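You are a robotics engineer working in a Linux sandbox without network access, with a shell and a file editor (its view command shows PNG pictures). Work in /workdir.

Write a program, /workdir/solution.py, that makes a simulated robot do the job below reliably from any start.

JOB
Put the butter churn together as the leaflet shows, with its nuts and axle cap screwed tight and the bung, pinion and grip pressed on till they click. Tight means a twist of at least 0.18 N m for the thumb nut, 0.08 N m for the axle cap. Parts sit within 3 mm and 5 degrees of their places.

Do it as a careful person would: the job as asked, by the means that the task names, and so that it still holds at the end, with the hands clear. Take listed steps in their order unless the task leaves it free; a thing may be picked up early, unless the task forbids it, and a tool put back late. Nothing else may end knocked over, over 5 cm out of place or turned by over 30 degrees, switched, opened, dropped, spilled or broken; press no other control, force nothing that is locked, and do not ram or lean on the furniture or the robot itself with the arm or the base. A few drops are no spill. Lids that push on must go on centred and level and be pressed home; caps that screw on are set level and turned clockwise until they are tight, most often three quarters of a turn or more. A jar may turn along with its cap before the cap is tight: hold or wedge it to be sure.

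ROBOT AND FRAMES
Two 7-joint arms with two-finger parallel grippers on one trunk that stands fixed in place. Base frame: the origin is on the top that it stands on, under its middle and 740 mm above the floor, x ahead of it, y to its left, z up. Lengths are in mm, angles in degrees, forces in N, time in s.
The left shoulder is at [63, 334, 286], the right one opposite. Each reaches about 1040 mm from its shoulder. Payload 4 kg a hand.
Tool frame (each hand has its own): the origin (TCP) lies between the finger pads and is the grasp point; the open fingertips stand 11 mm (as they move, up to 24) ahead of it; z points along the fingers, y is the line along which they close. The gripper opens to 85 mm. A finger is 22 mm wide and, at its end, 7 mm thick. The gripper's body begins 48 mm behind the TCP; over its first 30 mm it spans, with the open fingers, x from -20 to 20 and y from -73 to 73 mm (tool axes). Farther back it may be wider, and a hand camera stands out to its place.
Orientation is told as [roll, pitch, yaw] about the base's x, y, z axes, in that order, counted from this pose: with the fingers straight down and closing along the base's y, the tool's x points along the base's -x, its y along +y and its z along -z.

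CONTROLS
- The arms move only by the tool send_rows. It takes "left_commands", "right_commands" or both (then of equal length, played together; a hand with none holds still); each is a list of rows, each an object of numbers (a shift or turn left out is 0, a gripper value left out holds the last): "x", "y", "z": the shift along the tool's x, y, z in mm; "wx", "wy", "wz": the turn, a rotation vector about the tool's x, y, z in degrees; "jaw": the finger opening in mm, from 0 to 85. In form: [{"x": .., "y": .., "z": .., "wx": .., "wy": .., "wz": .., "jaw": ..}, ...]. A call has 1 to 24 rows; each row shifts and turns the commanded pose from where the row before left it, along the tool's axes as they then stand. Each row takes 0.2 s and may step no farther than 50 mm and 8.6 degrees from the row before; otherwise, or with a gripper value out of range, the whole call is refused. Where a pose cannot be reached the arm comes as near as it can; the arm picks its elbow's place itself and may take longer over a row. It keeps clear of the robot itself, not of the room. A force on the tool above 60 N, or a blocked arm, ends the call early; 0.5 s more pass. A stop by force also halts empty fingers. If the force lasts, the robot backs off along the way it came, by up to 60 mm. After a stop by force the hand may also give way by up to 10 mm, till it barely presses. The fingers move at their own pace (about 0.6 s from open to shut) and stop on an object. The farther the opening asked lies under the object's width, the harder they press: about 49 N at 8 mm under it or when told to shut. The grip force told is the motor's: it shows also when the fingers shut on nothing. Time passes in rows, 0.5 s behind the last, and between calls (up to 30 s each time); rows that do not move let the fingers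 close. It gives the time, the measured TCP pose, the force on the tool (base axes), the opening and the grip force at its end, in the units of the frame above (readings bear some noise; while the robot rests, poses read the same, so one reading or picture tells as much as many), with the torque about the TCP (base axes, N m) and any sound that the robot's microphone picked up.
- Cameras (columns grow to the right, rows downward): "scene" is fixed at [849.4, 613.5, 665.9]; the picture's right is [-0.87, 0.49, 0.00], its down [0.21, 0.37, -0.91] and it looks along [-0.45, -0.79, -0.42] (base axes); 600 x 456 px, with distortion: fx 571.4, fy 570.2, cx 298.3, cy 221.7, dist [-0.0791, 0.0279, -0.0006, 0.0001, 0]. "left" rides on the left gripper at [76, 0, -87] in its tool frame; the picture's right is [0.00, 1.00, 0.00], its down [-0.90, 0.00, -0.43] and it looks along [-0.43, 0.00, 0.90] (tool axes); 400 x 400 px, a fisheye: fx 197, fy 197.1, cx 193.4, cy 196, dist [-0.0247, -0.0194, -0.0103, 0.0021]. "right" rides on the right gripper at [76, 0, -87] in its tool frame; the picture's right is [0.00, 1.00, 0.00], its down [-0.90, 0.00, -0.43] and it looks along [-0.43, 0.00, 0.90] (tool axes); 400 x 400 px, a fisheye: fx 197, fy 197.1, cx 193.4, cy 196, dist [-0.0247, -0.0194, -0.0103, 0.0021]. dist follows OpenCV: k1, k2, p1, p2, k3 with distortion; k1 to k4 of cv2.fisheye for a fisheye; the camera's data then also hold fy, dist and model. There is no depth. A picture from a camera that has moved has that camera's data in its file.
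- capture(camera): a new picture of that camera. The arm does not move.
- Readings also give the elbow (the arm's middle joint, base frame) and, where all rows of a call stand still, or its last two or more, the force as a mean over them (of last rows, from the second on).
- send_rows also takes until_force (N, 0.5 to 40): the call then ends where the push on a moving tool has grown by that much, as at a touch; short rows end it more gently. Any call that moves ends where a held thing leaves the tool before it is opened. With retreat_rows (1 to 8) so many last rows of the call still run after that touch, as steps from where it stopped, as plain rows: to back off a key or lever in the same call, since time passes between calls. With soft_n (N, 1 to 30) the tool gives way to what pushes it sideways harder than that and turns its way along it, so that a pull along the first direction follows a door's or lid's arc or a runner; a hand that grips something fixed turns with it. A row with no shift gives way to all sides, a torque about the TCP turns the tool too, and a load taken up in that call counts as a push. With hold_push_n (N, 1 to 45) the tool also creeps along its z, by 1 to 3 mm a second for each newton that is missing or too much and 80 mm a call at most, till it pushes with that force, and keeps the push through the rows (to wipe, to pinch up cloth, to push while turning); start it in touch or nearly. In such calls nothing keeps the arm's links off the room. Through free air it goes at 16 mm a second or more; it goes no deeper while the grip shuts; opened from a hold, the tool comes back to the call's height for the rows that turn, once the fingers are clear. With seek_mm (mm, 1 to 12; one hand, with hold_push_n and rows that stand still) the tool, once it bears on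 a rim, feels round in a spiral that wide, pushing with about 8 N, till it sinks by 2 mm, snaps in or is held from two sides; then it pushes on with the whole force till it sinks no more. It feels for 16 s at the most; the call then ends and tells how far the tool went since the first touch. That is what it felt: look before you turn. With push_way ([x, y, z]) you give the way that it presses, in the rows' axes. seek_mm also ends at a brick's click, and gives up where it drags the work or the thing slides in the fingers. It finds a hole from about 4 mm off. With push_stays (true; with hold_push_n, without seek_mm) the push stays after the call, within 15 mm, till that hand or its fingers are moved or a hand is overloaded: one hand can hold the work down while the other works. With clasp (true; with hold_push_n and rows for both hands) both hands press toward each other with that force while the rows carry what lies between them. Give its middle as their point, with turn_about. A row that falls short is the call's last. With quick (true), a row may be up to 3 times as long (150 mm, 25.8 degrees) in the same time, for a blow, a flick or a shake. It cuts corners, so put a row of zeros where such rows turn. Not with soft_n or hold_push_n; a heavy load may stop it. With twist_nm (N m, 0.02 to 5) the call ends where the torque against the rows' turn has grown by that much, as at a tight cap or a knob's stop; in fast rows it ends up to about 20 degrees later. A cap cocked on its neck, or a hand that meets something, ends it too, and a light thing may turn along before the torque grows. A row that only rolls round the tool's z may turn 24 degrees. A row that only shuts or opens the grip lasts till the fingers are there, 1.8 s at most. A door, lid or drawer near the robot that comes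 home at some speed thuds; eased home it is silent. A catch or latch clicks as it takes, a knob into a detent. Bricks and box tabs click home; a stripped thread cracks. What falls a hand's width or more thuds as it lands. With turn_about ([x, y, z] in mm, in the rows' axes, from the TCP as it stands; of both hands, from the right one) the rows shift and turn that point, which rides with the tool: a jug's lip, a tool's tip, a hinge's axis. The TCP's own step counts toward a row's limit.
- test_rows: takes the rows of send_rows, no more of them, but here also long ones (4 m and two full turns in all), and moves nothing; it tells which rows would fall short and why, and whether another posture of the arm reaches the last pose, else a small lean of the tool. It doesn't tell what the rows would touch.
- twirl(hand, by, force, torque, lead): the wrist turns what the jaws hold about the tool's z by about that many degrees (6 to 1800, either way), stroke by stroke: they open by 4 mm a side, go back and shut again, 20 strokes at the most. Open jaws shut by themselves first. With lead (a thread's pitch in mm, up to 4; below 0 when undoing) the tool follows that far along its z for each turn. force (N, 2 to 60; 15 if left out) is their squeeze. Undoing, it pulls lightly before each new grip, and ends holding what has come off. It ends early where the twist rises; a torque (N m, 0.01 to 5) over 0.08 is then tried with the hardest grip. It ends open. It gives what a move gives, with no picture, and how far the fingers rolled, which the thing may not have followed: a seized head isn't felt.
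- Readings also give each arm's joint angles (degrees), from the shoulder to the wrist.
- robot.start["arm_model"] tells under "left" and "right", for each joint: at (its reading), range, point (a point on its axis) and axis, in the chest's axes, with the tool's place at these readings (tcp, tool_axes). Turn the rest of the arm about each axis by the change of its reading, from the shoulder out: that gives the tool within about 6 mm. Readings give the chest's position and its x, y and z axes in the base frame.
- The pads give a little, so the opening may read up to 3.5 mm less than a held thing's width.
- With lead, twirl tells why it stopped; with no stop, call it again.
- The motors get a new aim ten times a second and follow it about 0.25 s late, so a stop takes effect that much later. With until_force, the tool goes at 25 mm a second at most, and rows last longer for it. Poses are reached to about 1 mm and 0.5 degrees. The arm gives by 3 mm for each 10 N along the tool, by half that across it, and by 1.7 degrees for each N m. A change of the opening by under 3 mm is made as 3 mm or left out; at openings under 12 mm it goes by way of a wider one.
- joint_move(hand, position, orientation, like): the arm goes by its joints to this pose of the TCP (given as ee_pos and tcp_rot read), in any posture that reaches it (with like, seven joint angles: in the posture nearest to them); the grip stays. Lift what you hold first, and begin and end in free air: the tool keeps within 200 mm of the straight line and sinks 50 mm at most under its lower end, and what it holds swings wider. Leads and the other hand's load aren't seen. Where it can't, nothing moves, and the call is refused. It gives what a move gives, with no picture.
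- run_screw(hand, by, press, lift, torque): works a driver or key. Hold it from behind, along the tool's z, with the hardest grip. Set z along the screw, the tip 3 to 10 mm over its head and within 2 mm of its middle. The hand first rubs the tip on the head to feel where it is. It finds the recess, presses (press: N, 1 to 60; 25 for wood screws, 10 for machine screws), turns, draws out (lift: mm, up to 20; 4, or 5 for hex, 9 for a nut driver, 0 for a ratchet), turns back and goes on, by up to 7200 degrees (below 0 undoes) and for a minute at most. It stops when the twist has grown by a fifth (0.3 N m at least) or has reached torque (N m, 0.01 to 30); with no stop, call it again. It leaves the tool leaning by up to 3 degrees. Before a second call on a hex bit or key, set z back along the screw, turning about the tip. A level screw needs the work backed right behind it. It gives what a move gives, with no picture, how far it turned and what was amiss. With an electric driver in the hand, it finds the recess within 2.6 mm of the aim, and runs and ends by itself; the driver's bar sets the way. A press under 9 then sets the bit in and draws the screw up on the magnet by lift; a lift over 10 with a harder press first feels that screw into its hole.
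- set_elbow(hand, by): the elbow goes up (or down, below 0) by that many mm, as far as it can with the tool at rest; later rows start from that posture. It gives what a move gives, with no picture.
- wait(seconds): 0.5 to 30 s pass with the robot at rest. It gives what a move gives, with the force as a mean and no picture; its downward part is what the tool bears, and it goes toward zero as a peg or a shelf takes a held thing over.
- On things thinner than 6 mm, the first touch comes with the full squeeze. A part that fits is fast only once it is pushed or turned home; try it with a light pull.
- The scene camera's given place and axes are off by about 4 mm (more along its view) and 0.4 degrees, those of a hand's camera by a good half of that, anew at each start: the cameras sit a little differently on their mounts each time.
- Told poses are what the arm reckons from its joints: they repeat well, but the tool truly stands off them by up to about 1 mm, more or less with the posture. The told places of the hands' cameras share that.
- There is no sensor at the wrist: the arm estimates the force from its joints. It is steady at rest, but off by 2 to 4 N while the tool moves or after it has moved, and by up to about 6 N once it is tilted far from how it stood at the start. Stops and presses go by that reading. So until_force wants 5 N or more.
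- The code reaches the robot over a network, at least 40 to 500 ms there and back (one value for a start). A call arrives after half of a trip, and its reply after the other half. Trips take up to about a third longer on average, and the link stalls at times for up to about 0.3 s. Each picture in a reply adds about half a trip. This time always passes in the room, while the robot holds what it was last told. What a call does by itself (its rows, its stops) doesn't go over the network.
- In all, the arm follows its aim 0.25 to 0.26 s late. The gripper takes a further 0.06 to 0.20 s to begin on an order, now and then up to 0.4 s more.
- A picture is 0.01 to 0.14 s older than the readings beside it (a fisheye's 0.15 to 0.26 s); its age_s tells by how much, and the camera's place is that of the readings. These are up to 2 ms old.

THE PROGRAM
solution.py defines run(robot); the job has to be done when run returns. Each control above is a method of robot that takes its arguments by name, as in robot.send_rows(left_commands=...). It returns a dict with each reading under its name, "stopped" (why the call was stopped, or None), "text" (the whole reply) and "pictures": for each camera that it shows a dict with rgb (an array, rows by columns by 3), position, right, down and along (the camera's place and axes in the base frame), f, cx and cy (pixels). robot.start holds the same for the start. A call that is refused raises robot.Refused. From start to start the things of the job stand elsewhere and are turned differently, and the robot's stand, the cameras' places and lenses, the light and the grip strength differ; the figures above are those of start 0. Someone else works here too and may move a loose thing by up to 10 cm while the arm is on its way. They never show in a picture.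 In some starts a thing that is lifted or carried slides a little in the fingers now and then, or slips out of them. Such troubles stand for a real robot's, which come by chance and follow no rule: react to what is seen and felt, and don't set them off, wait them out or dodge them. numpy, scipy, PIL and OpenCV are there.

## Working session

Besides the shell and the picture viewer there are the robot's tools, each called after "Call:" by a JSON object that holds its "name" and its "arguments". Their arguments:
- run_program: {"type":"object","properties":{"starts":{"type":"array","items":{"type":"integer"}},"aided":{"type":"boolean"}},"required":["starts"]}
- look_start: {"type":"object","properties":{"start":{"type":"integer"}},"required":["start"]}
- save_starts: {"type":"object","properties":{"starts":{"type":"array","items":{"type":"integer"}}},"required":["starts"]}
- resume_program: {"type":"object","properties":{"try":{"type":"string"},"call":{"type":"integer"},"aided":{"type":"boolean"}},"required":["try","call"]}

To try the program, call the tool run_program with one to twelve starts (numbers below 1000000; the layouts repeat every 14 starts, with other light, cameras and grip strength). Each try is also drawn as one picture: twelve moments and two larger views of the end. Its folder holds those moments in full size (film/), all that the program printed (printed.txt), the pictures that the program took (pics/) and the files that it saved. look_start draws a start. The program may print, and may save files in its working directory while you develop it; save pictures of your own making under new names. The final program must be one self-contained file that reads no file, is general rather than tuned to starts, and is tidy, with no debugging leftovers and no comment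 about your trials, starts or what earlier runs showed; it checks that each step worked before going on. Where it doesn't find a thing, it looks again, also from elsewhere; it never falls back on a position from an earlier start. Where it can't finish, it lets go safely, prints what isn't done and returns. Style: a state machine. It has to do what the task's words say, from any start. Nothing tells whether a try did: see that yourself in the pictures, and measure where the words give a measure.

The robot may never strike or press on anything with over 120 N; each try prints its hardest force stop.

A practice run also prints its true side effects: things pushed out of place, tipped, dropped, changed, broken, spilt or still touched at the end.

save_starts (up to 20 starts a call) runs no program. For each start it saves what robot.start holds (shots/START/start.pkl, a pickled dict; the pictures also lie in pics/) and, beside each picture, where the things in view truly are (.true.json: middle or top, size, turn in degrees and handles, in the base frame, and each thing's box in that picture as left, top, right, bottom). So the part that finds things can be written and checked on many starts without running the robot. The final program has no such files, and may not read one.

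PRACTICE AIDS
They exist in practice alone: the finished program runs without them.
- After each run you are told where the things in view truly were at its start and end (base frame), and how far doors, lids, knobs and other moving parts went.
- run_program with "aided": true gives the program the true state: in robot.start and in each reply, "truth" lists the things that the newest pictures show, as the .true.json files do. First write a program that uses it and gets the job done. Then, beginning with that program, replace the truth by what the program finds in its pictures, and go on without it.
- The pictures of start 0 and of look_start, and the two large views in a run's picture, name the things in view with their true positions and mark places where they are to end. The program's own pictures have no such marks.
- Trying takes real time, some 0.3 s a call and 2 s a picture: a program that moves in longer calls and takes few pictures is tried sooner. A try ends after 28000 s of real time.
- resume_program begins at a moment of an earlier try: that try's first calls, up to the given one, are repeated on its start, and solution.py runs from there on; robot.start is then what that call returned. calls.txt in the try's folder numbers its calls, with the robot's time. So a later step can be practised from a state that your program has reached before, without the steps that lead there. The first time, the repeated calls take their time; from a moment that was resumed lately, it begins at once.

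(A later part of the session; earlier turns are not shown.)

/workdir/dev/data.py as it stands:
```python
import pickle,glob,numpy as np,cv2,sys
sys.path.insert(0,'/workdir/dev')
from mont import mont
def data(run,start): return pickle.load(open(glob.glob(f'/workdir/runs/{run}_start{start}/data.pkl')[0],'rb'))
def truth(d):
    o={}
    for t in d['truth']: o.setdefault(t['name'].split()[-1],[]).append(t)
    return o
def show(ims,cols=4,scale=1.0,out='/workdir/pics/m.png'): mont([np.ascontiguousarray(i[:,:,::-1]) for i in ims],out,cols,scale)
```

```bash
cd /workdir; cat dev/src/40_arm.py dev/src/50_plan.py dev/src/55_fallen.py
```

```text
# ---------------------------------------------------------------- arms

CRUISE = 215.0  # Whatever hangs no lower than this passes over everything on the table.
ROW_KEYS = ("x", "y", "z", "wx", "wy", "wz")


class Trouble(Exception):
    """A step did not go as it should."""


@dataclass(frozen=True)
class Pose:
    """A place of the TCP. The heading is the way from it to the hand's camera; the lean tips the wrist that way."""
    point: np.ndarray
    heading: float
    lean: float = 0.0

    @property
    def axes(self):
        return turn(0, 0, self.heading) @ turn(180, 0, 0) @ turn(0, -self.lean, 0)

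    def moved(self, shift):
        return replace(self, point=self.point + shift)

    def at_least(self, z):
        return self.moved(UP * max(z - self.point[2], 0))


class Link:
    """Calls the robot, and keeps its newest readings and whether it heard a click."""

    def __init__(self, robot):
        self.robot, self.readings, self.clicked = robot, robot.start, False

    def call(self, control, **arguments):
        try:
            reply = getattr(self.robot, control)(**arguments)
        except self.robot.Refused as refusal:
            raise Trouble(f"{control} was refused: {refusal}") from refusal
        if control != "capture":
            self.readings = reply
            heard = [line for line in reply["text"].splitlines() if line.startswith("heard")]
            self.clicked |= any(word in line for line in heard for word in ("snap", "click"))
        return reply


class Arm:
    """One arm, with the part that it holds. `hold` is that part's origin and axes in the tool's frame."""

    def __init__(self, link, hand):
        self.link, self.hand = link, hand
        self.side = 1 if hand == "left" else -1
        self.shoulder = np.array([60.0, 330.0 * self.side, 286.0])
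        self.mount = np.zeros(6)
        self.part = self.hold = self.width = None

    def read(self, name):
        return np.array(self.link.readings[f"{self.hand}_{name}"], float)

    @property
    def point(self):
        return self.read("ee_pos")

    @property
    def axes(self):
        return Rotation.from_euler("xyz", self.read("tcp_rot"), degrees=True).as_matrix() @ turn(0, 180, 0)

    @property
    def opening(self):
        return float(self.read("grip_width"))

    @property
    def pose(self):
        about = self.azimuth(self.point) - self.side * self.read("joint angles")[6]
        heading = about + wrap(bearing(self.axes[:, 1]) + 90 - about)
        return Pose(self.point, heading, float(np.degrees(np.arctan2(-self.axes[2, 0], -self.axes[2, 2]))))

    def azimuth(self, point):
        return bearing(point - self.shoulder)

    def around(self, azimuth, radius, z):
        return level(self.shoulder, z) + radius * unit(azimuth)

    def reaches(self, pose):
        wrist = pose.point - 309 * pose.axes[:, 2]
        roll = pose.heading - self.azimuth(pose.point)
        return 246 < np.linalg.norm(wrist - self.shoulder) < 735 and abs(roll) < 135

    def send(self, rows, **options):
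        """Plays rows, and tells whether they ended early. Only a stop that was asked for is no trouble."""
        for first in range(0, len(rows), 24):
            commands = {f"{self.hand}_commands": rows[first:first + 24]}
            stopped = self.link.call("send_rows", **commands, **options)["stopped"]
            if self.part:
                self.part.origin, self.part.axes = self.point + self.axes @ self.hold[0], self.axes @ self.hold[1]
                if self.opening < self.width - 3 or "left the tool" in (stopped or ""):
                    lost, self.part = self.part, None
                    raise Trouble(f"the {lost.kind} slipped out of the fingers")
            if stopped and not options:
                raise Trouble(stopped)
            if stopped:
                return True
        return False

    def follow(self, poses, gain=1.0, jaw=None, **options):
        rows, point, axes = [], self.point, self.axes
        for pose in poses:
            step = np.r_[(pose.point - point) @ axes, Rotation.from_matrix(axes.T @ pose.axes).as_rotvec(degrees=True)]
            rows.append({**dict(zip(ROW_KEYS, (gain * step).tolist())), **({} if jaw is None else {"jaw": jaw})})
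            point, axes = pose.point, pose.axes
        return self.send(rows, **options)

    def way(self, start, end, pace=35.0, curved=False):
        """Poses from start to end, along a line or curved round the arm's own column."""
        ends = np.array([(*pose.point, self.azimuth(pose.point), span(pose.point, self.shoulder),
                          pose.heading, pose.lean) for pose in (start, end)])
        change = ends[1] - ends[0]
        swing = np.radians(change[3]) * ends[:, 4].max()
        length = np.linalg.norm((change[2], change[4], swing) if curved else change[:3])
        count = int(max(length / pace, np.hypot(*change[5:]) / 7.5)) + 1
        return [Pose(self.around(row[3], row[4], row[2]) if curved else row[:3], row[5], row[6])
                for row in np.linspace(*ends, count + 1)[1:]]

    def go(self, goal, pace=35.0, **options):
        return self.follow(self.way(self.pose, goal, pace), **options)

    def shift(self, vector, pace, **options):
        """Moves straight by a vector, and tells whether that ended early."""
        count = int(np.linalg.norm(vector) / pace) + 1
        return self.send([dict(zip(ROW_KEYS, (vector @ self.axes / count).tolist()))] * count, **options)

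    def rise(self, height, pace=35.0):
        self.shift(UP * height, pace)

    def travel(self, goal, jaw=None):
        """Goes up, over everything, and down to the goal. A hand that leans far travels upright."""
        hang = max(fingertip(0), np.linalg.norm(self.hold[0]) if self.part else 0)
        start = self.pose
        up, over = start.at_least(CRUISE + hang), goal.at_least(CRUISE + hang)
        stops = [up, over]
        if max(abs(up.lean), abs(over.lean)) > 30:
            stops[1:1] = replace(up, lean=0), replace(over, lean=0)
        legs = [pose for leg in zip(stops, stops[1:]) for pose in self.way(*leg, curved=True)]
        self.follow(self.way(start, up) + legs, jaw=jaw)
        self.follow(self.way(self.pose, over) + self.way(over, goal, 25))

    def settle(self, goal, within=0.4):
        """Creeps up on a pose till the readings agree with it."""
        for _ in range(7):
            miss = goal.point - self.point
            askew = np.degrees(Rotation.from_matrix(self.axes.T @ goal.axes).magnitude())
            if np.hypot(*miss[:2]) < within and abs(miss[2]) < 2 * within and askew < within:
                return
            self.go(goal, 20, gain=0.6 if np.linalg.norm(miss) < 2.5 else 1.0)
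        if np.linalg.norm(goal.point - self.point) > 3:
            raise Trouble(f"the {self.hand} hand does not get to {goal.point.round()}")

    def lower(self, depth, pace=2.5, force=7.0):
        """Goes straight down, and tells whether it touched something."""
        return self.shift(-UP * depth, pace, until_force=force)

    def push(self, force, rows=({},) * 5, **options):
        """Bears straight down with a force."""
        self.send(list(rows), hold_push_n=force, push_way=(-UP @ self.axes).tolist(), **options)

    def jaw(self, opening):
        self.send([{"jaw": opening}])

    def take_hold(self, part, axes):
        self.part, self.width = part, self.opening
        self.hold = (part.origin - self.point) @ axes, axes.T @ part.axes

    def let_go(self, opening):
        self.part = None
        self.jaw(opening)

    def pose_for(self, origin, heading):
        """The pose that stands the held part upright at a place."""
        pose = Pose(origin, heading, -float(np.degrees(np.arcsin(self.hold[1][0, 2]))))
        return pose.moved(-pose.axes @ self.hold[0])

    def look(self):
        self.send([{}])
        picture = self.link.call("capture", camera=self.hand)["pictures"][self.hand]
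        return Sight(picture, self.point, self.axes, self.opening, self.mount)
# ---------------------------------------------------------------- grasps and steps

@dataclass(frozen=True)
class Grasp:
    """How a part is held: the fingertips' height over its foot, the width they meet, how wide they open for it,
    and where they grip, counted along and across the heading. A keyed part is gripped square to its front."""
    tips: float
    width: float
    opening: float
    spot: tuple = (0.0, 0.0)
    keyed: bool = False

    def pose(self, origin, heading, lean=0.0):
        pad = origin + turn(0, 0, heading) @ level(self.spot, self.tips + 8)
        pose = Pose(pad, heading, lean)
        return pose.moved(-pose.axes[:, 2] * (fingertip(self.width) - 8))

    def over(self, part, like):
        """The pose just over a part from which the hand goes down to grip it, turned like another pose."""
        heading = like.heading + wrap(part.yaw - like.heading) if self.keyed else like.heading
        return self.pose(level(part.origin, part.top + 16 - self.tips), heading, like.lean)


GRASPS = {
    "jar": Grasp(67, 5.2, 25, spot=(0, 46.3)),
    "dasher": Grasp(127, 7.5, 25),
    "lid": Grasp(12.5, 23.9, 40, keyed=True),
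    "bung": Grasp(10, 20.8, 35),
    "pillar": Grasp(105, 17.9, 33),
    "bridge": Grasp(2, 16.1, 32, spot=(-30, 0), keyed=True),
    "bush": Grasp(12, 22.1, 36),
    "nut": Grasp(3.5, 28, 42),
    "pinion": Grasp(11.5, 19.5, 34),
    "wheel": Grasp(10.2, 22.1, 34, keyed=True),
    "cap": Grasp(6, 23.1, 38),
    "grip": Grasp(20, 19.5, 35),
}
BUNG_UNDER_BRIDGE = Grasp(11, 20.8, 27, spot=(7.5, 0))


@dataclass(frozen=True)
class Step:
    """A step of the leaflet: a part goes onto a spot of another. The heights are those of its foot where it first
    meets the churn, where it comes to rest, and where it is home after pressing or screwing. A part with a guide
    (part, spot, height) is first slid over that down to the height, and then draws it along to its own spot."""
    kind: str
    onto: str
    spot: tuple
    meets: float
    rests: float
    home: float
    pressed: bool = False
    torque: float = 0.0
    leans: tuple = (0,)
    heading: float = 0.0
    guide: tuple = ()


MIDDLE, CRANK = (0.0, 0.0), (REAR_ROD[0], CRANK_PIN[1])
LEAFLET = (
    Step("jar", "base", MIDDLE, 25, 20, 20),
    Step("dasher", "jar", MIDDLE, 115, 26, 26, leans=(0, 6, 12)),
    Step("lid", "jar", MIDDLE, 175, 109, 109, guide=("dasher", MIDDLE, 126)),
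    Step("bung", "lid", FILLER, 129, 129, 122, pressed=True, leans=(0, 5, 10)),
    Step("pillar", "base", REAR_ROD, 192, 20, 20, leans=(12,)),
    Step("pillar", "base", LEFT_ROD, 163, 20, 20, leans=(0, 6, 12)),
    Step("pillar", "base", RIGHT_ROD, 163, 20, 20, leans=(0, 6, 12)),
    Step("bridge", "base", MIDDLE, 192, 140, 140),
    Step("bush", "base", MIDDLE, 175, 140, 140, leans=(0, 5, 10), guide=("dasher", MIDDLE, 159)),
    Step("nut", "base", LEFT_ROD, 163, 157, 150, torque=0.3),
    Step("nut", "base", RIGHT_ROD, 163, 157, 150, torque=0.3),
    Step("pinion", "base", MIDDLE, 175, 160, 159, pressed=True),
    Step("wheel", "base", REAR_ROD, 192, 159, 159),
    Step("cap", "base", REAR_ROD, 192, 183, 178, torque=0.16),
    Step("grip", "base", CRANK, 183, 168, 167, pressed=True, heading=-50, guide=("wheel", CRANK_PIN, 177)),
)
SOCKETS = {"dasher": (RACK_DASHER,), "pillar": RACK_PILLARS}
RACK_FOOT = {"dasher": 10, "pillar": 10, "bung": 11, "bush": 11}
WITH_PLAY = ("jar", "dasher", "lid", "bung", "wheel", "grip")
FREE_TO_TURN = ("lid", "wheel")
CLEARING_LEANS = (0, 8, 14, 20, 26)
COLUMNS = [Body("column", np.array([60.0, y, 0.0]), np.eye(3), (Drum(56, 0, 400),)) for y in (-330, 330)]


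@functools.cache
def hand_points(opening):
    """Points all over the underside of the hand, in the tool's frame."""
    tip, half = fingertip(opening), opening / 2
    slabs = [((-11, 11), (half, half + 7), tip), ((-11, 11), (half, half + 11), tip - 19),
             ((-14, 14), (half, half + 19), tip - 35), ((-20, 20), (0, half + 30), tip - 46), ((-20, 20), (0, 68), -48),
             ((45, 102), (0, 24), -66), ((-54, 0), (0, 22), -81), ((-30, 0), (0, 54), -125), ((0, 90), (0, 46), -148)]
    points = [box(*(np.linspace(low, high, 2 + int((high - low) / 8)) for low, high in sides), (z,))
              for *sides, z in slabs]
    points += [[level(radius * unit(angle), z) for angle in range(0, 181, 10)]
               for radius, z in ((28, -78), (37, -100), (49, -119), (49, -145), (49, -175),
                                 (49, -215), (55, -255), (70, -300))]
    points = np.vstack(points)
    return np.vstack([points, points * (1, -1, 1)])


def gaps(pose, opening, obstacles):
    """How near the hand comes to each thing at a pose."""
    points = pose.point + hand_points(opening) @ pose.axes.T
    return np.array([body.clearance(points).min() for body in obstacles + COLUMNS])


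def room_for(pose, opening, obstacles):
    return gaps(pose, opening, obstacles).min()


def likeness(pose, others):
    return sum(max(40 - abs(pose.heading - other.heading) - span(pose.point, other.point), 0) for other in others)


def plan_grasp(arm, part, obstacles, leans, blocked=()):
    """The pose with the most room from which to take a part, with its cost, or None. It shuns blocked poses."""
    grasp, outward = GRASPS[part.kind], arm.azimuth(part.origin)
    headings = [outward + wrap(part.yaw - outward)] if grasp.keyed else outward + np.arange(-120, 121, 10)
    best = None
    for heading, lean in itertools.product(headings, leans):
        pose = grasp.pose(part.origin, heading, lean)
        room = room_for(pose, grasp.opening, obstacles)
        cost = 2 * max(12 - room, 0) + 0.02 * abs(heading - outward) + 0.5 * abs(lean) + likeness(pose, blocked)
        if arm.reaches(pose) and room > 4 and (best is None or cost < best[0]):
            best = cost, pose
    return best


def side_view(point, heading):
    """A pose at a point that is turned well away from a heading, with the camera away from the arms' columns."""
    poses = [Pose(point, heading + swing) for swing in (-80, 80)]
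    return max(poses, key=lambda pose: min(span(point + 90 * unit(pose.heading), column.origin) for column in COLUMNS))


def free_spots(arm, part, obstacles):
    """Places on the table that the arm reaches with its hand upright. The near ones with room all round come first."""
    spots = box(np.arange(200, 421, 10), np.arange(-680, -119, 10), (0,))
    spots = spots[np.linalg.norm(spots - level(arm.shoulder), axis=1) > (285 if part.kind == "bridge" else 255)]
    room = np.min([body.clearance(spots) - (55 if body.top > 60 else 0) for body in obstacles], axis=0)
    room -= radius_of(part.kind)
    return spots[np.argsort(0.02 * np.linalg.norm(spots - part.origin, axis=1) - np.minimum(room, 32))]


def pull_needed(base, arm):
    """How far the base has to come forward for the arm to work upright over the rear rod and the crank pin."""
    for pull in range(0, 49):
        rod, pin = (span(base.at(np.add(spot, (pull, 0))), arm.shoulder) for spot in (REAR_ROD, CRANK))
        if rod >= 134 and pin >= 120:
            break
    return pull
# ---------------------------------------------------------------- turning up what has fallen over

LEANS_AT_TABLE = (-55, -40, -20, -10, 0, 10, 20, 35)
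# Beyond these fences stand things that the program does not measure.
FENCES = [Body("fence", np.zeros(3), np.eye(3), (bar(*ends, 400, 0, height),))
          for ends, height in ((((-210, -900), (-210, 400)), 350), (((-400, 200), (700, 200)), 170))]


def waist(part):
    """Where a fallen part is gripped."""
    widest = part.solids[0]
    return part.at(MIDDLE, 95 if part.kind == "pillar" else (widest.low + widest.high) / 2)


def pinch(part, heading, lean, swing):
    """The pose with the part's waist well between the pads, and the fingertips clear of what it rests on. As far as
    can be, they also stay clear of the table once the lean has changed by the swing."""
    aside, deep = box(np.arange(-9, 10), np.arange(0, 9), (0,)).T[:2]
    merit = np.minimum(deep, 11 - abs(aside))
    for change, weight in ((0, 3), (swing, 0.25)):
        cos, sin, _ = unit(lean + change)
        height = waist(resting(part.kind, np.zeros(3), part.tilt - abs(change), 0))[2]
        merit = merit - weight * np.maximum(11 * abs(sin) - aside * sin + deep * cos + 1.2 - height, 0)
    best, pose = np.argmax(merit), Pose(waist(part), heading, lean)
    return pose.moved(-pose.axes @ (aside[best], 0, fingertip(2 * part.solids[0].radius) - deep[best]))


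def pinch_opening(part):
    return 2 * part.solids[0].radius + 14


def within_reach(arm, pose):
    """Whether the arm can come straight down to a pose."""
    return all(arm.reaches(pose.at_least(z)) for z in (0, 60, 120, 180, 240))


def plan_pinch(arm, part, obstacles, blocked):
    """The fallen part, the pose in which to grip it and the lean at which to set it down, or None. The hand turns it
    up by about a right angle at most, round the line along which it closes. Without room for that, it only moves it."""
    views = [part]
    if part.kind == "pillar":
        views.append(replace(part, origin=part.at(MIDDLE, part.length), axes=part.axes @ turn(180, 0, 0)))
    elif part.tilt > 179:
        views = [replace(part, axes=turn(0, 0, yaw) @ part.axes) for yaw in range(0, 360, 15)]
    least, most = (-90, 55) if part.kind == "pillar" else (LEANS_AT_TABLE[0], LEANS_AT_TABLE[-1])
    outward, best = arm.azimuth(part.middle), None
    for view, side, lean in itertools.product(views, (-1, 1), LEANS_AT_TABLE):
        swing = side * min(round(view.tilt - (TILTS[part.kind][-2] if view.tilt > 179 else 0)), most - least)
        swing *= least <= lean + swing <= most
        pose = pinch(view, outward + wrap(view.yaw + 90 + 90 * side - outward), lean, swing)
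        if within_reach(arm, pose):
            rooms = gaps(pose, pinch_opening(part), obstacles + FENCES)
            cost = 3 * np.maximum(12 - rooms, 0).sum() + 0.05 * abs(lean) + 25 * (not swing) + likeness(pose, blocked)
            if rooms.min() > 1.5 and (best is None or cost < best[0]):
                best = cost, view, pose, lean + swing
    return best and best[1:]


def plan_set_down(arm, lean, obstacles):
    """The pose that sets the held part down at a lean, where the hand has room to turn it further."""
    def touching(spot, heading):
        axes = Pose(spot, heading, lean).axes
        held = replace(arm.part, origin=axes @ arm.hold[0], axes=axes @ arm.hold[1])
        lowest = min(held.lowest, (hand_points(arm.width) @ axes[2]).min())
        return Pose(spot - level(held.middle, lowest), heading, lean)

    best = None
    for spot, roll in itertools.product(free_spots(arm, arm.part, obstacles)[:450:3], (-90, 90, -60, 60)):
        heading = arm.azimuth(spot) + roll
        poses = [Pose(spot + 8 * UP, heading, other) for other in (LEANS_AT_TABLE[0], 0, LEANS_AT_TABLE[-1])]
        poses = [touching(spot, heading)] + [pose.moved(-fingertip(0) * pose.axes[:, 2]) for pose in poses]
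        if all(within_reach(arm, pose) for pose in poses):
            room = min(room_for(pose, pinch_opening(arm.part), obstacles + FENCES) for pose in poses)
            if best is None or room > best[0]:
                best = room, poses[0]
            if room > 18:
                break
    if best is None:
        raise Trouble(f"there is no place to stand the {arm.part.kind} up")
    return best[1]
```

```bash
cd /workdir; sed -n 1,330p dev/src/60_job.py
```

```text
# ---------------------------------------------------------------- the job

# The least colour score and the least share of edges with which a part counts as found, in the order of the search.
EVIDENCE = {"base": (0.45, 0.3), "wheel": (0.6, 0.35), "bridge": (0.55, 0.35), "rack": (0.42, 0.35), "lid": (0.6, 0.42),
            "jar": (0.0, 0.33), "dasher": (0.0, 0.3), "pillar": (0.0, 0.35), "nut": (0.55, 0.3), "bush": (0.45, 0.3),
            "bung": (0.5, 0.3), "pinion": (0.62, 0.3), "cap": (0.52, 0.3), "grip": (0.6, 0.3)}
PARKED = {"left": Pose(level((330, 130), 330), -35), "right": Pose(level((250, -620), 330), -55)}
LOOKOUTS = {
    "right": [Pose(level((x, y), 290), heading) for x, y, heading in (
        (161, -520, -62), (272, -367, -65), (272, -367, -10), (272, -367, 45), (245, -185, 38))],
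    "left": [Pose(level((190, -150), 280), heading) for heading in (-60, 0, 40)],
}
VIEW_HEIGHT = 240.0
MOUNT_SPREAD = (3, 3, 3, 0.3, 0.3, 0.3)
TRIES = 6


def area_round(point, reach):
    return tuple((middle - reach, middle + reach) for middle in point[:2])


class Job:
    """The state machine. Each state is a method that returns the next one; a Trouble leads to `recover`.

    survey -> next_step -> choose -> take -> carry -> aim -> insert -> (press | screw) -> release -> check -> next_step
    A part that is missing:      find -> inspect -> (pick_up -> stand_up -> inspect) -> next_step
    A part that is not home yet: check -> regrip -> insert
    Too little room for the arm: make_room -> (take -> set_aside | pull_base) -> next_step
    After the last step:         review -> (turn_lid -> review) -> finish
    """

    def __init__(self, robot):
        self.link = Link(robot)
        self.left, self.right = Arm(self.link, "left"), Arm(self.link, "right")
        self.arm = self.left
        self.steps = list(LEAFLET)
        self.loose, self.churn = [], {}
        self.part, self.clearing, self.felt_home = None, False, False
        self.troubles = self.turnings = 0
        self.blocked, self.dismissed, self.final_lean = [], [], 0.0

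    def run(self):
        state = self.survey
        while state:
            try:
                state = state()
            except Trouble as trouble:
                print(f"{state.__name__}: {trouble}")
                self.troubles += 1
                state = self.recover if self.troubles <= TRIES else self.finish if state != self.finish else None
        if self.steps:
            print("not done:", ", ".join(step.kind for step in self.steps))

    @property
    def step(self):
        return self.steps[0]

    @property
    def base(self):
        return self.churn["base"]

    @property
    def rack(self):
        return next((body for body in self.loose if body.kind == "rack"), None)

    def scene(self, without=None):
        return [body for body in (*self.loose, *self.churn.values()) if body is not without]

    def use(self, arm):
        """Gets the other arm out of the way."""
        if arm is not self.arm:
            self.arm.travel(PARKED[self.arm.hand])
            self.arm = arm

    def target(self, z):
        return level(self.churn[self.step.onto].at(self.step.spot), z)

    def entry(self, z):
        """Where the part first has to go onto the churn."""
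        onto, spot, _ = self.step.guide or (self.step.onto, self.step.spot, None)
        return level(self.churn[onto].at(spot), z)

    def over_its_spot(self, part):
        return part and not self.clearing and part.origin[2] > 15 and span(part.origin, self.target(0)) < 12

    # ------------------------------------------------------------ seeing

    def look_round(self):
        """Pictures of the whole table, from other places after each trouble."""
        sights = []
        for pose in LOOKOUTS[self.arm.hand]:
            self.arm.travel(pose.moved(min(self.troubles, 1) * 25 * unit(137 * self.troubles)))
            sights.append(self.arm.look())
        return sights

    def look_over(self, point):
        """Two pictures of a place, from the left and from the right."""
        arm, sights = self.arm, []
        outward = arm.azimuth(point)
        above = arm.around(outward, max(span(point, arm.shoulder), 140), VIEW_HEIGHT)
        for heading in sorted((outward - 55, outward + 55), key=lambda heading: abs(heading - arm.pose.heading)):
            arm.travel(Pose(above, heading), jaw=60)
            sights.append(arm.look())
        return sights

    def candidates(self, kind, sights, area):
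        """Where a part may be, on the table or on the rack, as (colour score, body)."""
        found, rack = [] if kind in SOCKETS else search(sights, kind, area), self.rack
        if rack and kind in SOCKETS:
            found += [(1.0, standing(kind, rack.at(spot, RACK_FOOT[kind]))) for spot in SOCKETS[kind]]
        elif rack and kind in RACK_FOOT:
            found += search(sights, kind, area_round(rack.origin, 100), RACK_FOOT[kind])
        return [(score, body) for score, body in found
                if all(other.clearance(body.at(MIDDLE, 5)[None])[0] > 4 for other in self.scene())]

    def locate(self, kind, sights, area=TABLE):
        """Adds the likeliest part of a kind that is not yet known to the loose parts."""
        least_score, least_shown = EVIDENCE[kind]
        found = [(score, measure(sights, body, self.scene()), body)
                 for score, body in self.candidates(kind, sights, area) if score > least_score]
        found = [(score + 2 * shown, body) for score, shown, body in found if shown > least_shown]
        if found:
            self.loose.append(max(found, key=lambda entry: entry[0])[1])

    def support(self, point):
        """The point of the table or the rack that is under a point."""
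        on_rack = self.rack and self.rack.clearance(level(point)[None])[0] < 0
        return level(point, 10.5 if on_rack else 0)

    def locate_fallen(self, kind, sights):
        """The likeliest part of a kind that is not yet known, whichever way up it is, or None."""
        found = [(score, body) for score, body in search_fallen(sights, kind, OWN_TABLE, self.support)
                 if score > 0.35 and all(span(body.middle, point) > 15 for point in self.dismissed)
                 and all(other.clearance(self.support(body.middle)[None] + 14 * UP)[0] > 4 for other in self.scene())]
        found = [(score, *measure_fallen(sights, body, self.scene(), self.support)) for score, body in found[:6]]
        return max(found, key=lambda entry: entry[0] + 2 * entry[1])[2] if found else None

    def missing(self):
        """The kinds of the parts that are still needed and whose place is not known."""
        needed = Counter(["rack", *(step.kind for step in self.steps)]) - Counter(body.kind for body in self.loose)
        return sorted(needed.elements(), key=list(EVIDENCE).index)

    def calibrate(self, sights):
        """Learns how the camera sits on the hand from parts that are seen from several sides."""
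        marks = [body for body in self.scene() if body.kind in ("base", "wheel", "bridge")]
        for _ in range(2):
            fit(sights, {body: {"x": 5, "y": 5, "yaw": 3, "swell": 0.3} for body in marks}, self.scene(),
                mount_spread=MOUNT_SPREAD)

    def track(self, sights, also=(), reach=4.0):
        """Measures the base anew, and looks for it nearby if it has been moved. What stands on it goes with it."""
        base, scene = self.base, [*self.scene(self.base), *also]
        found = [replace(base)]
        shown = [measure(sights, found[0], scene, reach)]
        if shown[0] < 0.5:
            nearby = search(sights, "base", area_round(base.origin, 120))
            found += [replace(body, solids=base.solids) for _, body in nearby]
            shown += [measure(sights, body, scene) - 0.03 for body in found[1:]]
        if max(shown) < 0.38:
            raise Trouble("the base is not to be seen")
        moved, origin = found[np.argmax(shown)], base.origin
        turned = turn(0, 0, moved.yaw - base.yaw)
        for body in self.churn.values():
            body.origin, body.axes = moved.origin + turned @ (body.origin - origin), turned @ body.axes

    def confirm(self, part, sights, reach=20.0, rise=0.0):
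        """Measures a part that should be within reach of where it is believed to be."""
        least_score, least_shown = EVIDENCE[part.kind]
        score, found = 1.0, part
        if part.kind not in SOCKETS:
            score, found = search(sights, part.kind, area_round(part.origin, reach), part.origin[2], part.yaw)[0]
        origins = [part.origin, found.origin] if span(found.origin, part.origin) > 4 else [part.origin]
        if score < 0.6 * least_score or measure_from(origins, sights, part, self.scene(), 6, rise) < least_shown:
            part.origin = level(part.origin)
            raise Trouble(f"the {part.kind} is not where it should be")

    def regard(self, sight):
        """Measures how the held part hangs in the fingers. It may have slid down between them."""
        arm, part = self.arm, self.arm.part
        slid = replace(part)
        sweep([sight], slid, self.scene(), {"z": (10, 0.5)})
        spreads = {"x": 1, "swell": 0.2}
        if slid.origin[2] < part.origin[2] - 3.5:
            part.origin, spreads["z"] = slid.origin, 2
        fit([sight], {part: spreads}, self.scene(), turn(0, 0, arm.pose.heading))
        arm.take_hold(part, arm.axes)

    # ------------------------------------------------------------ getting ready

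    def survey(self):
        self.use(self.right)
        sights = self.look_round()
        self.loose = []
        for kind in ("base", "wheel", "bridge"):
            self.locate(kind, sights)
        if not self.loose or self.loose[0].kind != "base":
            raise Trouble("the base is not to be seen")
        self.churn["base"] = self.loose.pop(0)
        self.arm.travel(Pose(level(self.base.origin, VIEW_HEIGHT), self.base.yaw))
        sights.append(self.arm.look())
        self.calibrate(sights)
        for kind in self.missing():
            self.locate(kind, sights)
        return self.next_step

    def find(self):
        """Looks for what is missing, where the last part was and all over the table. It may have fallen over."""
        self.use(self.right)
        kind = self.step.kind
        sights = (self.look_over(self.part.origin) if self.part else []) + self.look_round()
        if self.rack and measure(sights, self.rack, self.scene()) < EVIDENCE["rack"][1]:
            self.loose = [body for body in self.loose if body.kind != "rack" and body.kind not in RACK_FOOT]
        for other in self.missing():
            if other != kind or kind in SOCKETS or kind not in TILTS:
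                self.locate(other, sights)
        found = kind in TILTS and kind in self.missing() and self.locate_fallen(kind, sights)
        if found:
            self.part = found
            return self.inspect
        if all(part.kind != kind for part in self.loose):
            raise Trouble(f"the {kind} is not to be seen")
        return self.choose

    def make_room(self):
        """The base stands too near the right arm's column. Parts that lie in its way forward are set aside."""
        self.use(self.right)
        pulled = standing("base", self.base.at((pull_needed(self.base, self.right) + 3, 0)), self.base.yaw)
        for part in self.loose:
            if part.kind in GRASPS and pulled.clearance(part.origin[None])[0] < max(radius_of(part.kind) + 4, 32):
                self.part, self.clearing = part, True
                return self.take
        return self.pull_base

    def pull_base(self):
        """Draws the base forward with shut fingers inside its ring."""
        arm = self.arm
        arm.travel(Pose(self.base.at((40, 0), 200), self.base.yaw, 22), jaw=0)
        self.track([arm.look()])
        pull, forward = pull_needed(self.base, arm), self.base.axes[:, 0]
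        above = Pose(self.base.at((40, 0), 190), self.base.yaw, 22)
        arm.settle(above, 1)
        arm.lower(130, 5)
        arm.settle(above.moved(-131 * UP), 1)
        if not arm.lower(18) or abs(arm.point[2] - 46.7) > 3.5:
            raise Trouble("the fingers did not get into the base's ring")
        start, gone = arm.point, 0.0
        for _ in range(9):
            if gone < pull + 6:
                arm.shift(forward * min(10, pull + 9 - gone), 4)
                gone = (arm.point - start) @ forward
        self.base.origin = self.base.origin + forward * max(gone - 6, 0)
        arm.shift(4 * UP - 15 * forward, 6)
        arm.go(Pose(self.base.at((40, 0), 70), above.heading, 22))
        arm.travel(Pose(level(self.base.origin, VIEW_HEIGHT), self.base.yaw), jaw=40)
        self.track([arm.look()], reach=10)
        if pull_needed(self.base, arm) > max(pull - 3, 2):
            raise Trouble("the base did not come forward")
        return self.next_step

    # ------------------------------------------------------------ taking a part

    def next_step(self):
        if not self.steps:
            return self.review
        return self.find if self.step.kind in self.missing() else self.choose

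    def choose(self):
        """Picks the part that is easiest to take. One that cannot be held as the step needs is first set aside."""
        self.clearing = self.felt_home = self.link.clicked = False
        if self.troubles >= TRIES:
            return self.finish
        if self.step.kind == "jar" and self.troubles < TRIES - 2 and pull_needed(self.base, self.right) > 2:
            return self.make_room
        self.use(self.left if self.step.kind == "jar" else self.right)
        if not self.arm.mount.any():
            self.calibrate(self.look_round())
        parts = [part for part in self.loose if part.kind == self.step.kind]
        plans = [(plan_grasp(self.arm, part, self.scene(part), self.step.leans), part) for part in parts]
        plans = [(plan[0], part) for plan, part in plans if plan]
        self.clearing = not plans
        self.troubles += self.clearing
        self.part = min(plans, key=lambda entry: entry[0])[1] if plans else parts[0]
        return self.take

    def take(self):
        """Measures a part from two sides, grips it and lifts it clear."""
        arm, part, grasp = self.arm, self.part, GRASPS[self.part.kind]
        self.loose.remove(part)
        plan = plan_grasp(arm, part, self.scene(), CLEARING_LEANS if self.clearing else self.step.leans, self.blocked)
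        if not plan:
            raise Trouble(f"there is no room to grip the {part.kind}")
        pose = plan[1]
        arm.travel(side_view(level(pose.point, VIEW_HEIGHT), pose.heading), jaw=grasp.opening)
        sights = [arm.look()]
        self.confirm(part, sights)
        first_seen = part.origin
        arm.travel(grasp.over(part, pose).at_least(VIEW_HEIGHT))
        self.descend(grasp.over(part, pose))
        sights.append(arm.look())
        self.confirm(part, sights[1:])
        perched = replace(part)
        if self.troubles and part.origin[2] > 5:
            measure(sights, perched, self.scene(), 5, 7)
        if abs(perched.origin[2] - part.origin[2]) > 3:
            part.origin = perched.origin
        measure_from([level(first_seen, part.origin[2]), part.origin], sights, part, self.scene(), 4)
        self.grip(part, pose)
        arm.rise(45 if part.kind == "pillar" else 25, 8)
        return self.set_aside if self.clearing else self.carry

    def descend(self, pose, allowed=0.0):
        """Takes the open hand down to a pose. A touch counts as trouble unless it is within the last few mm."""
        arm = self.arm
        if arm.lower(arm.point[2] - pose.point[2], 5, 10) and arm.point[2] > pose.point[2] + allowed:
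            self.blocked.append(pose)
            raise Trouble(f"the hand met something over the {self.part.kind}")

    def grip_at(self, pose, over):
        """Goes down from over a part and shuts the fingers."""
        self.arm.settle(over, 1)
        self.descend(pose.moved(2 * UP), 2)
        self.arm.settle(pose, 0.6)
        self.arm.jaw(0)

    def grip(self, part, pose):
        """Grips a standing part. The fingers centre it between them, and square the bridge to them."""
        arm, grasp = self.arm, GRASPS[part.kind]
        over = grasp.over(part, pose)
        self.grip_at(grasp.pose(part.origin, over.heading, over.lean), over)
        if abs(arm.opening - grasp.width) > 2.5:
```

```bash
cd /workdir; sed -n 331,640p dev/src/60_job.py; cat dev/evalpin.py; cat dev/replay.py
```

```text
            raise Trouble(f"the fingers read {arm.opening} mm on the {part.kind}")
        pose = arm.pose
        if part.kind == "bridge":
            part.axes = turn(0, 0, pose.heading)
        across = unit(pose.heading + 90)
        part.origin = part.origin + across * ((pose.point - part.origin) @ across - grasp.spot[1])
        arm.take_hold(part, pose.axes)

    def set_aside(self):
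        arm, part = self.arm, self.arm.part
        spot = free_spots(arm, part, self.scene())[0]
        pose = arm.pose_for(spot + 8 * UP, arm.azimuth(spot))
        arm.travel(pose)
        arm.settle(pose, 1)
        arm.lower(14)
        arm.let_go(GRASPS[part.kind].opening)
        self.loose.append(standing(part.kind, level(part.origin), part.yaw))
        arm.rise(50)
        return self.next_step

    # ------------------------------------------------------------ a part that may have fallen over

    def inspect(self):
        """Looks closely, from three sides, which way up a part is."""
        arm, kind, middle, sights = self.arm, self.step.kind, self.part.middle, []
        outward, obstacles = arm.azimuth(middle), self.scene() + FENCES
        for heading in sorted(outward + np.array([-70, 0, 70]), key=lambda heading: abs(heading - arm.pose.heading)):
            above = Pose(arm.around(outward, max(span(middle, arm.shoulder), 140), VIEW_HEIGHT), heading)
            poses = [above.moved(UP * (z - VIEW_HEIGHT)) for z in np.arange(2 * middle[2] + 60, VIEW_HEIGHT, 15)]
            free = (pose for pose in poses if within_reach(arm, pose) and room_for(pose, 60, obstacles) > 18)
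            arm.travel(above, jaw=60)
            self.descend(next(free, above))
            sights.append(arm.look())
        score, part = search_fallen(sights, kind, area_round(middle, 20), self.support)[0]
        shown, self.part = measure_fallen(sights, part, self.scene(), self.support)
        if score < 0.35 or shown < 0.3:
            self.dismissed.append(middle)
            raise Trouble(f"what was seen at {middle.round()} is no {kind}")
        if self.part.tilt > 1:
            return self.pick_up
        self.loose.append(standing(kind, self.part.origin))
        return self.next_step

    def pick_up(self):
        """Grips a fallen part by its waist."""
        arm, kind = self.arm, self.step.kind
        self.turnings += 1
        plan = self.turnings <= TRIES and plan_pinch(arm, self.part, self.scene(), self.blocked)
        if not plan:
            self.dismissed.append(self.part.middle)
            raise Trouble(f"the {kind} has fallen over and cannot be stood up")
        part, pose, self.final_lean = plan
        self.part = part
        arm.travel(pose.at_least(VIEW_HEIGHT), jaw=pinch_opening(part))
        self.descend(pose.moved(35 * UP))
        self.grip_at(pose, pose.moved(35 * UP))
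        if arm.opening < 10:
            raise Trouble(f"the fingers missed the {kind}")
        across = arm.axes[:, 1]
        part.origin = part.origin + across * ((arm.point - waist(part)) @ across)
        arm.take_hold(part, arm.axes)
        arm.rise(25, 8)
        return self.stand_up

    def stand_up(self):
        """Turns the fallen part and sets it down in the open."""
        arm, part = self.arm, self.arm.part
        pose = plan_set_down(arm, self.final_lean, self.scene())
        arm.travel(pose.at_least(VIEW_HEIGHT))
        self.descend(pose.moved(8 * UP))
        arm.settle(pose.moved(8 * UP), 0.6)
        arm.lower(12, 1.5, 6)
        arm.let_go(pinch_opening(part))
        arm.rise(45, 10)
        return self.inspect

    # ------------------------------------------------------------ putting it on

    def placing(self, origin):
        """The pose that holds the part at a place, turned as the leaflet shows."""
        arm = self.arm
        twist = wrap(arm.pose.heading - arm.part.yaw) if GRASPS[self.step.kind].keyed else 0
        return arm.pose_for(origin, self.base.yaw + self.step.heading + twist)

    def carry(self):
        arm, height = self.arm, self.step.meets + 22
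        if self.over_its_spot(arm.part):
            arm.rise(height - arm.part.origin[2], 8)
        elif self.step.kind == "jar":
            return self.thread_jar
        else:
            arm.travel(self.placing(self.entry(height)))
        return self.aim

    def thread_jar(self):
        """The jar goes in sideways, between the rear and the left rod."""
        arm = self.arm
        gap = np.add(REAR_ROD, LEFT_ROD) / 2
        outside = gap + 75 * unit(121)[:2]
        start = self.base.at(outside, 50)
        arm.rise(50 - arm.part.origin[2])
        for point in (np.array([start[0], max(arm.part.origin[1], start[1]), 50]), start):
            arm.go(self.placing(point), 25)
        self.track([arm.look()], [arm.part])
        arm.settle(self.placing(self.base.at(outside, 50)), 1)
        for spot in (gap, MIDDLE):
            if arm.go(self.placing(self.base.at(spot, 50)), 5, until_force=9):
                arm.go(self.placing(self.base.at(outside, 50)), 10)
                raise Trouble("the jar met a rod")
        return self.aim

    def aim(self):
        """Measures the churn and the held part in one picture, and sets the part right over its place."""
        arm, sight = self.arm, self.arm.look()
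        self.track([sight], [arm.part])
        self.regard(sight)
        over = self.placing(self.entry(self.step.meets + 9))
        arm.go(over, 10)
        arm.settle(over)
        return self.insert

    def insert(self):
        arm, step = self.arm, self.step
        if step.guide:
            self.ease_down(step.guide[2])
        arm.settle(self.placing(self.target(arm.part.origin[2])))
        self.ease_down(step.rests)
        self.felt_home = not (step.pressed or step.torque)
        return self.press if step.pressed else self.screw if step.torque else self.release

    def ease_down(self, height):
        """Lowers the part to a height. Where it catches on an edge, it is eased over it."""
        arm, kind = self.arm, self.step.kind

        def look_again():
            self.regard(arm.look())

        def wiggle():
            pivot = (arm.part.at(REAR_ROD if kind == "bridge" else MIDDLE) - arm.point) @ arm.axes
            swings = [{"wz": way * (0.4 if kind == "bridge" else 1.2)} for way in [1] * 4 + [-1] * 8 + [1] * 4]
            arm.push(8, [{}] * 2 + swings, turn_about=pivot.tolist())

        remedies = [functools.partial(arm.push, 8), look_again]
        for width in (1.5, 2.5, 4):
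            remedies += [wiggle] * (kind in ("bridge", "wheel")) + [functools.partial(arm.push, 8, seek_mm=width)]
        while arm.part.origin[2] > height - 2:
            arm.lower(arm.part.origin[2] - height + 4)
            if arm.part.origin[2] < height + (4.5 if self.step.torque else 3):
                return
            if not remedies:
                raise Trouble(f"the {kind} stays {arm.part.origin[2] - height:.0f} mm too high")
            remedies.pop(0)()

    def bear_down(self, limit):
        """Presses harder and harder till a click is heard or the fingers have sunk below a limit, then eases off."""
        arm = self.arm
        down = dict(zip(ROW_KEYS, (-1.5 * UP @ arm.axes).tolist()))
        start, sent, idle = arm.point[2], 0.0, arm.read("ft_force")[2]
        while not self.link.clicked and arm.read("ft_force")[2] - idle < 48 and arm.point[2] > limit and sent < 40:
            arm.send([down, {}])
            sent += 1.5
        arm.rise(max(sent - (start - arm.point[2]), 0), 5)
        self.felt_home = self.link.clicked

    def press(self):
        self.bear_down(self.arm.point[2] - (self.part.origin[2] - self.step.home) - 4)
        return self.release if self.felt_home else self.press_on_top

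    def press_on_top(self):
        """The part slid in the fingers before it clicked, so the shut fingers press on its top."""
        arm, step = self.arm, self.step
        tall = self.part.top - self.part.origin[2] + fingertip(0)
        over = Pose(self.target(step.rests + tall + 8), arm.pose.heading)
        arm.let_go(GRASPS[step.kind].opening)
        arm.go(over, 10)
        arm.jaw(0)
        arm.settle(over)
        arm.lower(12)
        self.bear_down(step.home + tall - 4)
        return self.release

    def screw(self):
        arm, step = self.arm, self.step
        arm.push(6)
        arm.part = None
        for _ in range(5):
            stopped = self.link.call("twirl", hand=arm.hand, by=720, force=25, torque=step.torque, lead=1.25)["stopped"]
            if stopped:
                self.felt_home = "torque" in stopped
                break
        return self.release

    def release(self):
        arm = self.arm
        arm.let_go(GRASPS[self.step.kind].opening)
        arm.rise(VIEW_HEIGHT - arm.point[2] if arm is self.right else 45, 15)
        return self.check

    def check(self):
        """Looks from two sides whether the part sits at its place, and makes it part of the churn."""
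        self.use(self.right)
        step, part = self.step, self.part
        sights = self.look_over(self.target(0))
        part.origin, part.axes = self.target(step.home), self.base.axes
        self.track(sights, [part])
        part.origin = self.target(step.home)
        self.confirm(part, sights, 6, 0 if self.felt_home and not step.torque else 8)
        off, high = span(part.origin, self.target(0)), part.origin[2] - step.home
        askew = abs(wrap(part.yaw - self.base.yaw)) if step.kind in FREE_TO_TURN else 0
        if high < 3:
            part.origin = level(part.origin, step.home)
        if not self.felt_home or high > 3 or max(off, askew) > (3 if self.troubles > 1 else 2.5):
            print(f"the {step.kind} is not home yet: {high:.1f} mm high, {off:.1f} mm aside, {askew:.1f} degrees askew")
            return self.regrip
        if step.kind in WITH_PLAY:
            self.churn[step.kind] = part
        else:
            self.base.solids += tuple(solid.shifted(*step.spot, step.home) for solid in part.solids)
        movers = [body for body in self.churn.values() if body.kind in ("dasher", *FREE_TO_TURN)]
        if movers:
            fit(sights, {body: {"x": 1.5, "y": 1.5, "yaw": 2, "swell": 0.2} for body in movers}, self.scene())
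        self.steps.pop(0)
        self.part, self.troubles, self.turnings, self.blocked, self.dismissed = None, 0, 0, [], []
        return self.next_step

    def regrip(self):
        """Takes hold of a part that is on the churn but not right yet."""
        step, part, grasp = self.step, self.part, GRASPS[self.step.kind]
        self.troubles += 1
        if self.troubles >= TRIES:
            return self.finish
        self.use(self.left if step.kind == "jar" else self.right)
        pose = Pose(part.origin, self.base.yaw + step.heading, step.leans[0])
        self.arm.travel(grasp.over(part, pose), jaw=grasp.opening)
        self.grip(part, pose)
        return self.insert

    # ------------------------------------------------------------ trouble and the end

    def review(self):
        """Looks whether the lid, which is free to turn, still has its bung to the front."""
        lid, bung = self.churn["lid"], self.churn["bung"]
        sights = self.look_over(lid.origin)
        self.track(sights)
        measure(sights, lid, self.scene(), 3)
        measure(sights, bung, self.scene())
        lid.axes = turn(0, 0, bearing(bung.origin - lid.origin))
        askew = abs(wrap(lid.yaw - self.base.yaw))
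        if askew < 3.5:
            return self.finish
        self.troubles += 1
        if self.troubles >= TRIES:
            print(f"not done: the lid stays {askew:.1f} degrees askew")
            return self.finish
        self.part = bung
        return self.turn_lid

    def turn_lid(self):
        """Reaches down between the bridge's arms and turns the lid back by its bung."""
        arm, bung, grasp = self.arm, self.part, BUNG_UNDER_BRIDGE
        askew = wrap(self.churn["lid"].yaw - self.base.yaw)
        pose = grasp.pose(bung.origin, self.base.yaw)
        over = pose.moved(40 * UP)
        arm.travel(over, jaw=grasp.opening)
        self.grip_at(pose, over)
        bung.origin = self.base.at(FILLER, bung.origin[2])
        arm.settle(grasp.pose(bung.origin, self.base.yaw - askew))
        arm.let_go(grasp.opening)
        arm.rise(40, 10)
        return self.review

    def recover(self):
        arm = self.arm
        if arm.part and arm.part.solids is WHOLE.get(arm.part.kind):
            return self.stand_up
        if arm.part and self.troubles < TRIES:
            self.clearing |= self.troubles == TRIES // 2 and arm.part.kind not in ("jar", *SOCKETS)
            return self.set_aside if self.clearing else self.carry
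        if arm.part:
            return self.set_aside if arm is self.right else self.finish
        if self.part:
            arm.let_go(max(arm.opening, GRASPS[self.part.kind].opening))
        arm.go(arm.pose.at_least(VIEW_HEIGHT), 20)
        if not self.churn:
            return self.survey
        if not self.steps:
            return self.review
        if self.over_its_spot(self.part):
            return self.check
        return self.find if self.missing() else self.next_step

    def finish(self):
        """Sets down what the hand still holds, and takes the hand away."""
        arm = self.arm
        if arm.part:
            arm.lower(arm.part.origin[2] + 4)
        arm.let_go(min(arm.opening + 16, 85))
        arm.travel(PARKED[arm.hand])
        return None


def run(robot):
    Job(robot).run()
import sys; sys.path.insert(0,'/workdir/dev')
from vis import *
import collections
from multiprocessing import Pool
def one(d):
    R=pickle.load(open(d+'/data.pkl','rb')); out=[]
    for tag,kind,n in (('survey','jar',6),('take','wheel',1),('take','wheel',2),('aim','wheel',1),('check','wheel',2),('check','cap',2),('aim','grip',1),('check','grip',2)):
        rs=[r for r in R if (r['tag'],r['kind'])==(tag,kind)]
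        if (tag,n)==('take',1): rs=rs[:-1]
        rs=rs[-n:]
        ws=[b for r in rs for b in true_bodies(r['truth']) if b.kind=='wheel']
        if not ws: continue
        w=ws[-1]; y=w.yaw
        own=[(o,a) for k,o,a in rs[-1]['scene']+[rs[-1]['held'] or ('',0,0)] if k=='wheel']
        S=[sight(r,r['mount']) for r in rs]
        b=replace(w,axes=turn(0,0,y+100)); fit(S,{b:{'x':2,'y':2,'swell':.2}},[])
        c,yaws=face_pin(S,b)
        out.append(((tag,kind,n),wrap(b.yaw-y),c.max(),c[abs(wrap(yaws-y))>15].max()))
    return out
with Pool(2) as p: res=sum(p.map(one,sorted(glob.glob('runs/022_*')+glob.glob('runs/029_*')+glob.glob('runs/030_*'))),[])
E=collections.defaultdict(list)
for k,*v in res: E[k].append(v)
for k,v in E.items():
    v=np.array(v); print(k,len(v),'err mean %.1f sd %.1f max %.1f'%(v[:,0].mean(),v[:,0].std(),abs(v[:,0]).max()),'contrast min %.2f med %.2f rival max %.2f'%(v[:,1].min(),np.median(v[:,1]),v[:,2].max()))
import sys; sys.path.insert(0,'/workdir/dev')
from vis import *
import json,os
for _f in sorted(glob.glob('/workdir/dev/src/[4-6]*.py')): exec(compile(open(_f).read(),_f,'exec'),sys.modules['vis'].__dict__)
from vis import *
from PIL import Image
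def load(run,n,opening=85,mount=None):
    f=glob.glob(f'/workdir/runs/{run}/pics/{n:03d}_[lr]*.json')[0]; p=json.load(open(f)); p['rgb']=np.array(Image.open(f[:-5]+'.png').convert('RGB'))
    C=Rotation.from_matrix(np.array([p[k] for k in ('right','down','along')]).T).as_matrix()
    a=np.arctan2(0.43,0.90); L=np.array([[0,1,0],[-np.cos(a),0,-np.sin(a)],[-np.sin(a),0,np.cos(a)]]).T
    A=C@L.T; o=np.array(p['position'])-A@[76,0,-87]
    return Sight(p,o,A,opening,np.zeros(6) if mount is None else mount)
def numbers(run): return sorted({int(os.path.basename(f).split('_')[0]) for f in glob.glob(f'/workdir/runs/{run}/pics/*.json')}-{0})
def surveyed(run):
    j=Job.__new__(Job); j.loose=[]; j.churn={}; j.steps=list(LEAFLET); j.dismissed=[]; mount=np.zeros(6)
    S=[load(run,n,85,mount) for n in numbers(run)[:6]]
    for kind in ('base','wheel','bridge'): j.locate(kind,S[:5])
    j.churn['base']=j.loose.pop(0); j.calibrate(S)
    return j,S,mount
```

```bash
cd /workdir; cat dev/vis.py; cat dev/sub.py; cat dev/build.py; time python3 dev/evalpin.py
```

```text
import glob,sys,pickle
sys.path.insert(0,'/workdir/dev')
from data import data,truth,show
for _f in sorted(glob.glob('/workdir/dev/src/[0-3]*.py')): exec(compile(open(_f).read(),_f,'exec'))
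np.set_printoptions(precision=2,suppress=True,linewidth=200)
def sight(d,mount): return Sight(d['pic'],d['pos'],d['rot'],d['w'],mount)
NAMES=['axle cap', 'bearing bush', 'churn base', 'churn jar', 'churn lid', 'crank grip', 'filler bung', 'gear bridge', 'gear wheel', 'paddle dasher', 'pillar', 'pinion', 'thumb nut']
OFF={'base':10.4,'bridge':14.4}
def true_bodies(tr):
    out=[]
    for t in tr:
        if t['name'] not in NAMES: continue
        k=t['name'].split()[-1]; a=t['yaw']-90
        out.append(standing(k,level(t['centre'],t['foot_top_z'][0])+OFF.get(k,0)*unit(a),a))
    ps=sorted([b for b in out if b.kind=='pillar' and 5<b.origin[2]<15],key=lambda b:b.origin[1])
    if len(ps)==3:
        r=standing('rack',[0,0,0],ps[0].yaw); r.origin=level(np.mean([p.origin for p in ps],0))-r.axes@level(RACK_PILLARS[1]); out.append(r)
    return out
def overlay(s,bodies,scene=None,half=None,size=500,centre=None,mask=True,dots=True):
    pts=[Edges(s,b,scene if scene is not None else bodies,4) for b in bodies]
    px=np.vstack([e.pixels for e in pts])
    if centre is None: centre=(px.min(0)+px.max(0))/2 if len(px) else np.array([200,200])
    if half is None: half=max((px.max(0)-px.min(0)).max()/2+10,20) if len(px) else 200
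    k=size/(2*half); M=np.array([[k,0,size/2-k*centre[0]],[0,k,size/2-k*centre[1]]])
    im=cv2.warpAffine(s.picture['rgb'],M,(size,size),flags=cv2.INTER_CUBIC)
    if mask:
        m=cv2.warpAffine(s.clear,M,(size,size))>0.5; c,_=cv2.findContours(m.astype(np.uint8),cv2.RETR_LIST,cv2.CHAIN_APPROX_NONE); cv2.drawContours(im,c,-1,(255,0,255),1)
    if dots:
        for p in px@M[:,:2].T+M[:,2]: cv2.circle(im,(int(p[0]*16),int(p[1]*16)),20,(0,255,255),-1,cv2.LINE_AA,4)
    return im
def label(im,t): cv2.putText(im,str(t),(3,14),0,0.5,(255,255,0),1); return im
def sub(f,a,b):
    p='/workdir/dev/'+('' if f=='hooks.py' else 'src/')+f; s=open(p).read(); assert s.count(a)==1,(f,a,s.count(a)); open(p,'w').write(s.replace(a,b))
import glob,sys,re
src='\n\n'.join(open(f).read().rstrip('\n')+'\n' for f in sorted(glob.glob('/workdir/dev/src/*.py')))
if 'final' not in sys.argv:
    job=open('/workdir/dev/src/60_job.py').read()
    names=set(re.findall(r'    def (\w+)\(self\):',job))-{'run','step','base','look_round','heading'}
    states=sorted(n for n in names if re.search(r'self\.'+n+r'\b(?!\()',job) and not re.search(r'@property\n    def '+n+r'\(',job))
    src+=f'\n\nSTATES = {states}\n'+open('/workdir/dev/hooks.py').read()
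    for a in sys.argv[1:]: src+='\n'+open(a).read()
open('/workdir/solution.py','w').write(src)
compile(src,'solution.py','exec'); print(len(src.splitlines()),'lines', states if 'final' not in sys.argv else '')
('survey', 'jar', 6) 35 err mean 1.1 sd 0.9 max 3.0 contrast min 0.15 med 0.27 rival max 0.03
('take', 'wheel', 1) 34 err mean 0.4 sd 0.7 max 2.5 contrast min 0.35 med 0.42 rival max 0.06
('take', 'wheel', 2) 34 err mean -1.8 sd 0.5 max 3.0 contrast min 0.39 med 0.48 rival max 0.09
('aim', 'wheel', 1) 33 err mean -2.3 sd 1.0 max 4.5 contrast min 0.50 med 0.55 rival max 0.29
('check', 'wheel', 2) 33 err mean -1.1 sd 0.7 max 2.5 contrast min 0.37 med 0.43 rival max 0.12
('check', 'cap', 2) 33 err mean -1.0 sd 0.7 max 2.5 contrast min 0.37 med 0.44 rival max 0.15
('aim', 'grip', 1) 33 err mean -1.6 sd 0.7 max 3.0 contrast min 0.45 med 0.53 rival max 0.11
('check', 'grip', 2) 33 err mean 47.2 sd 54.6 max 100.0 contrast min 0.09 med 0.15 rival max 0.19
real	0m5.507s
user	0m8.298s
sys	0m1.114s
```

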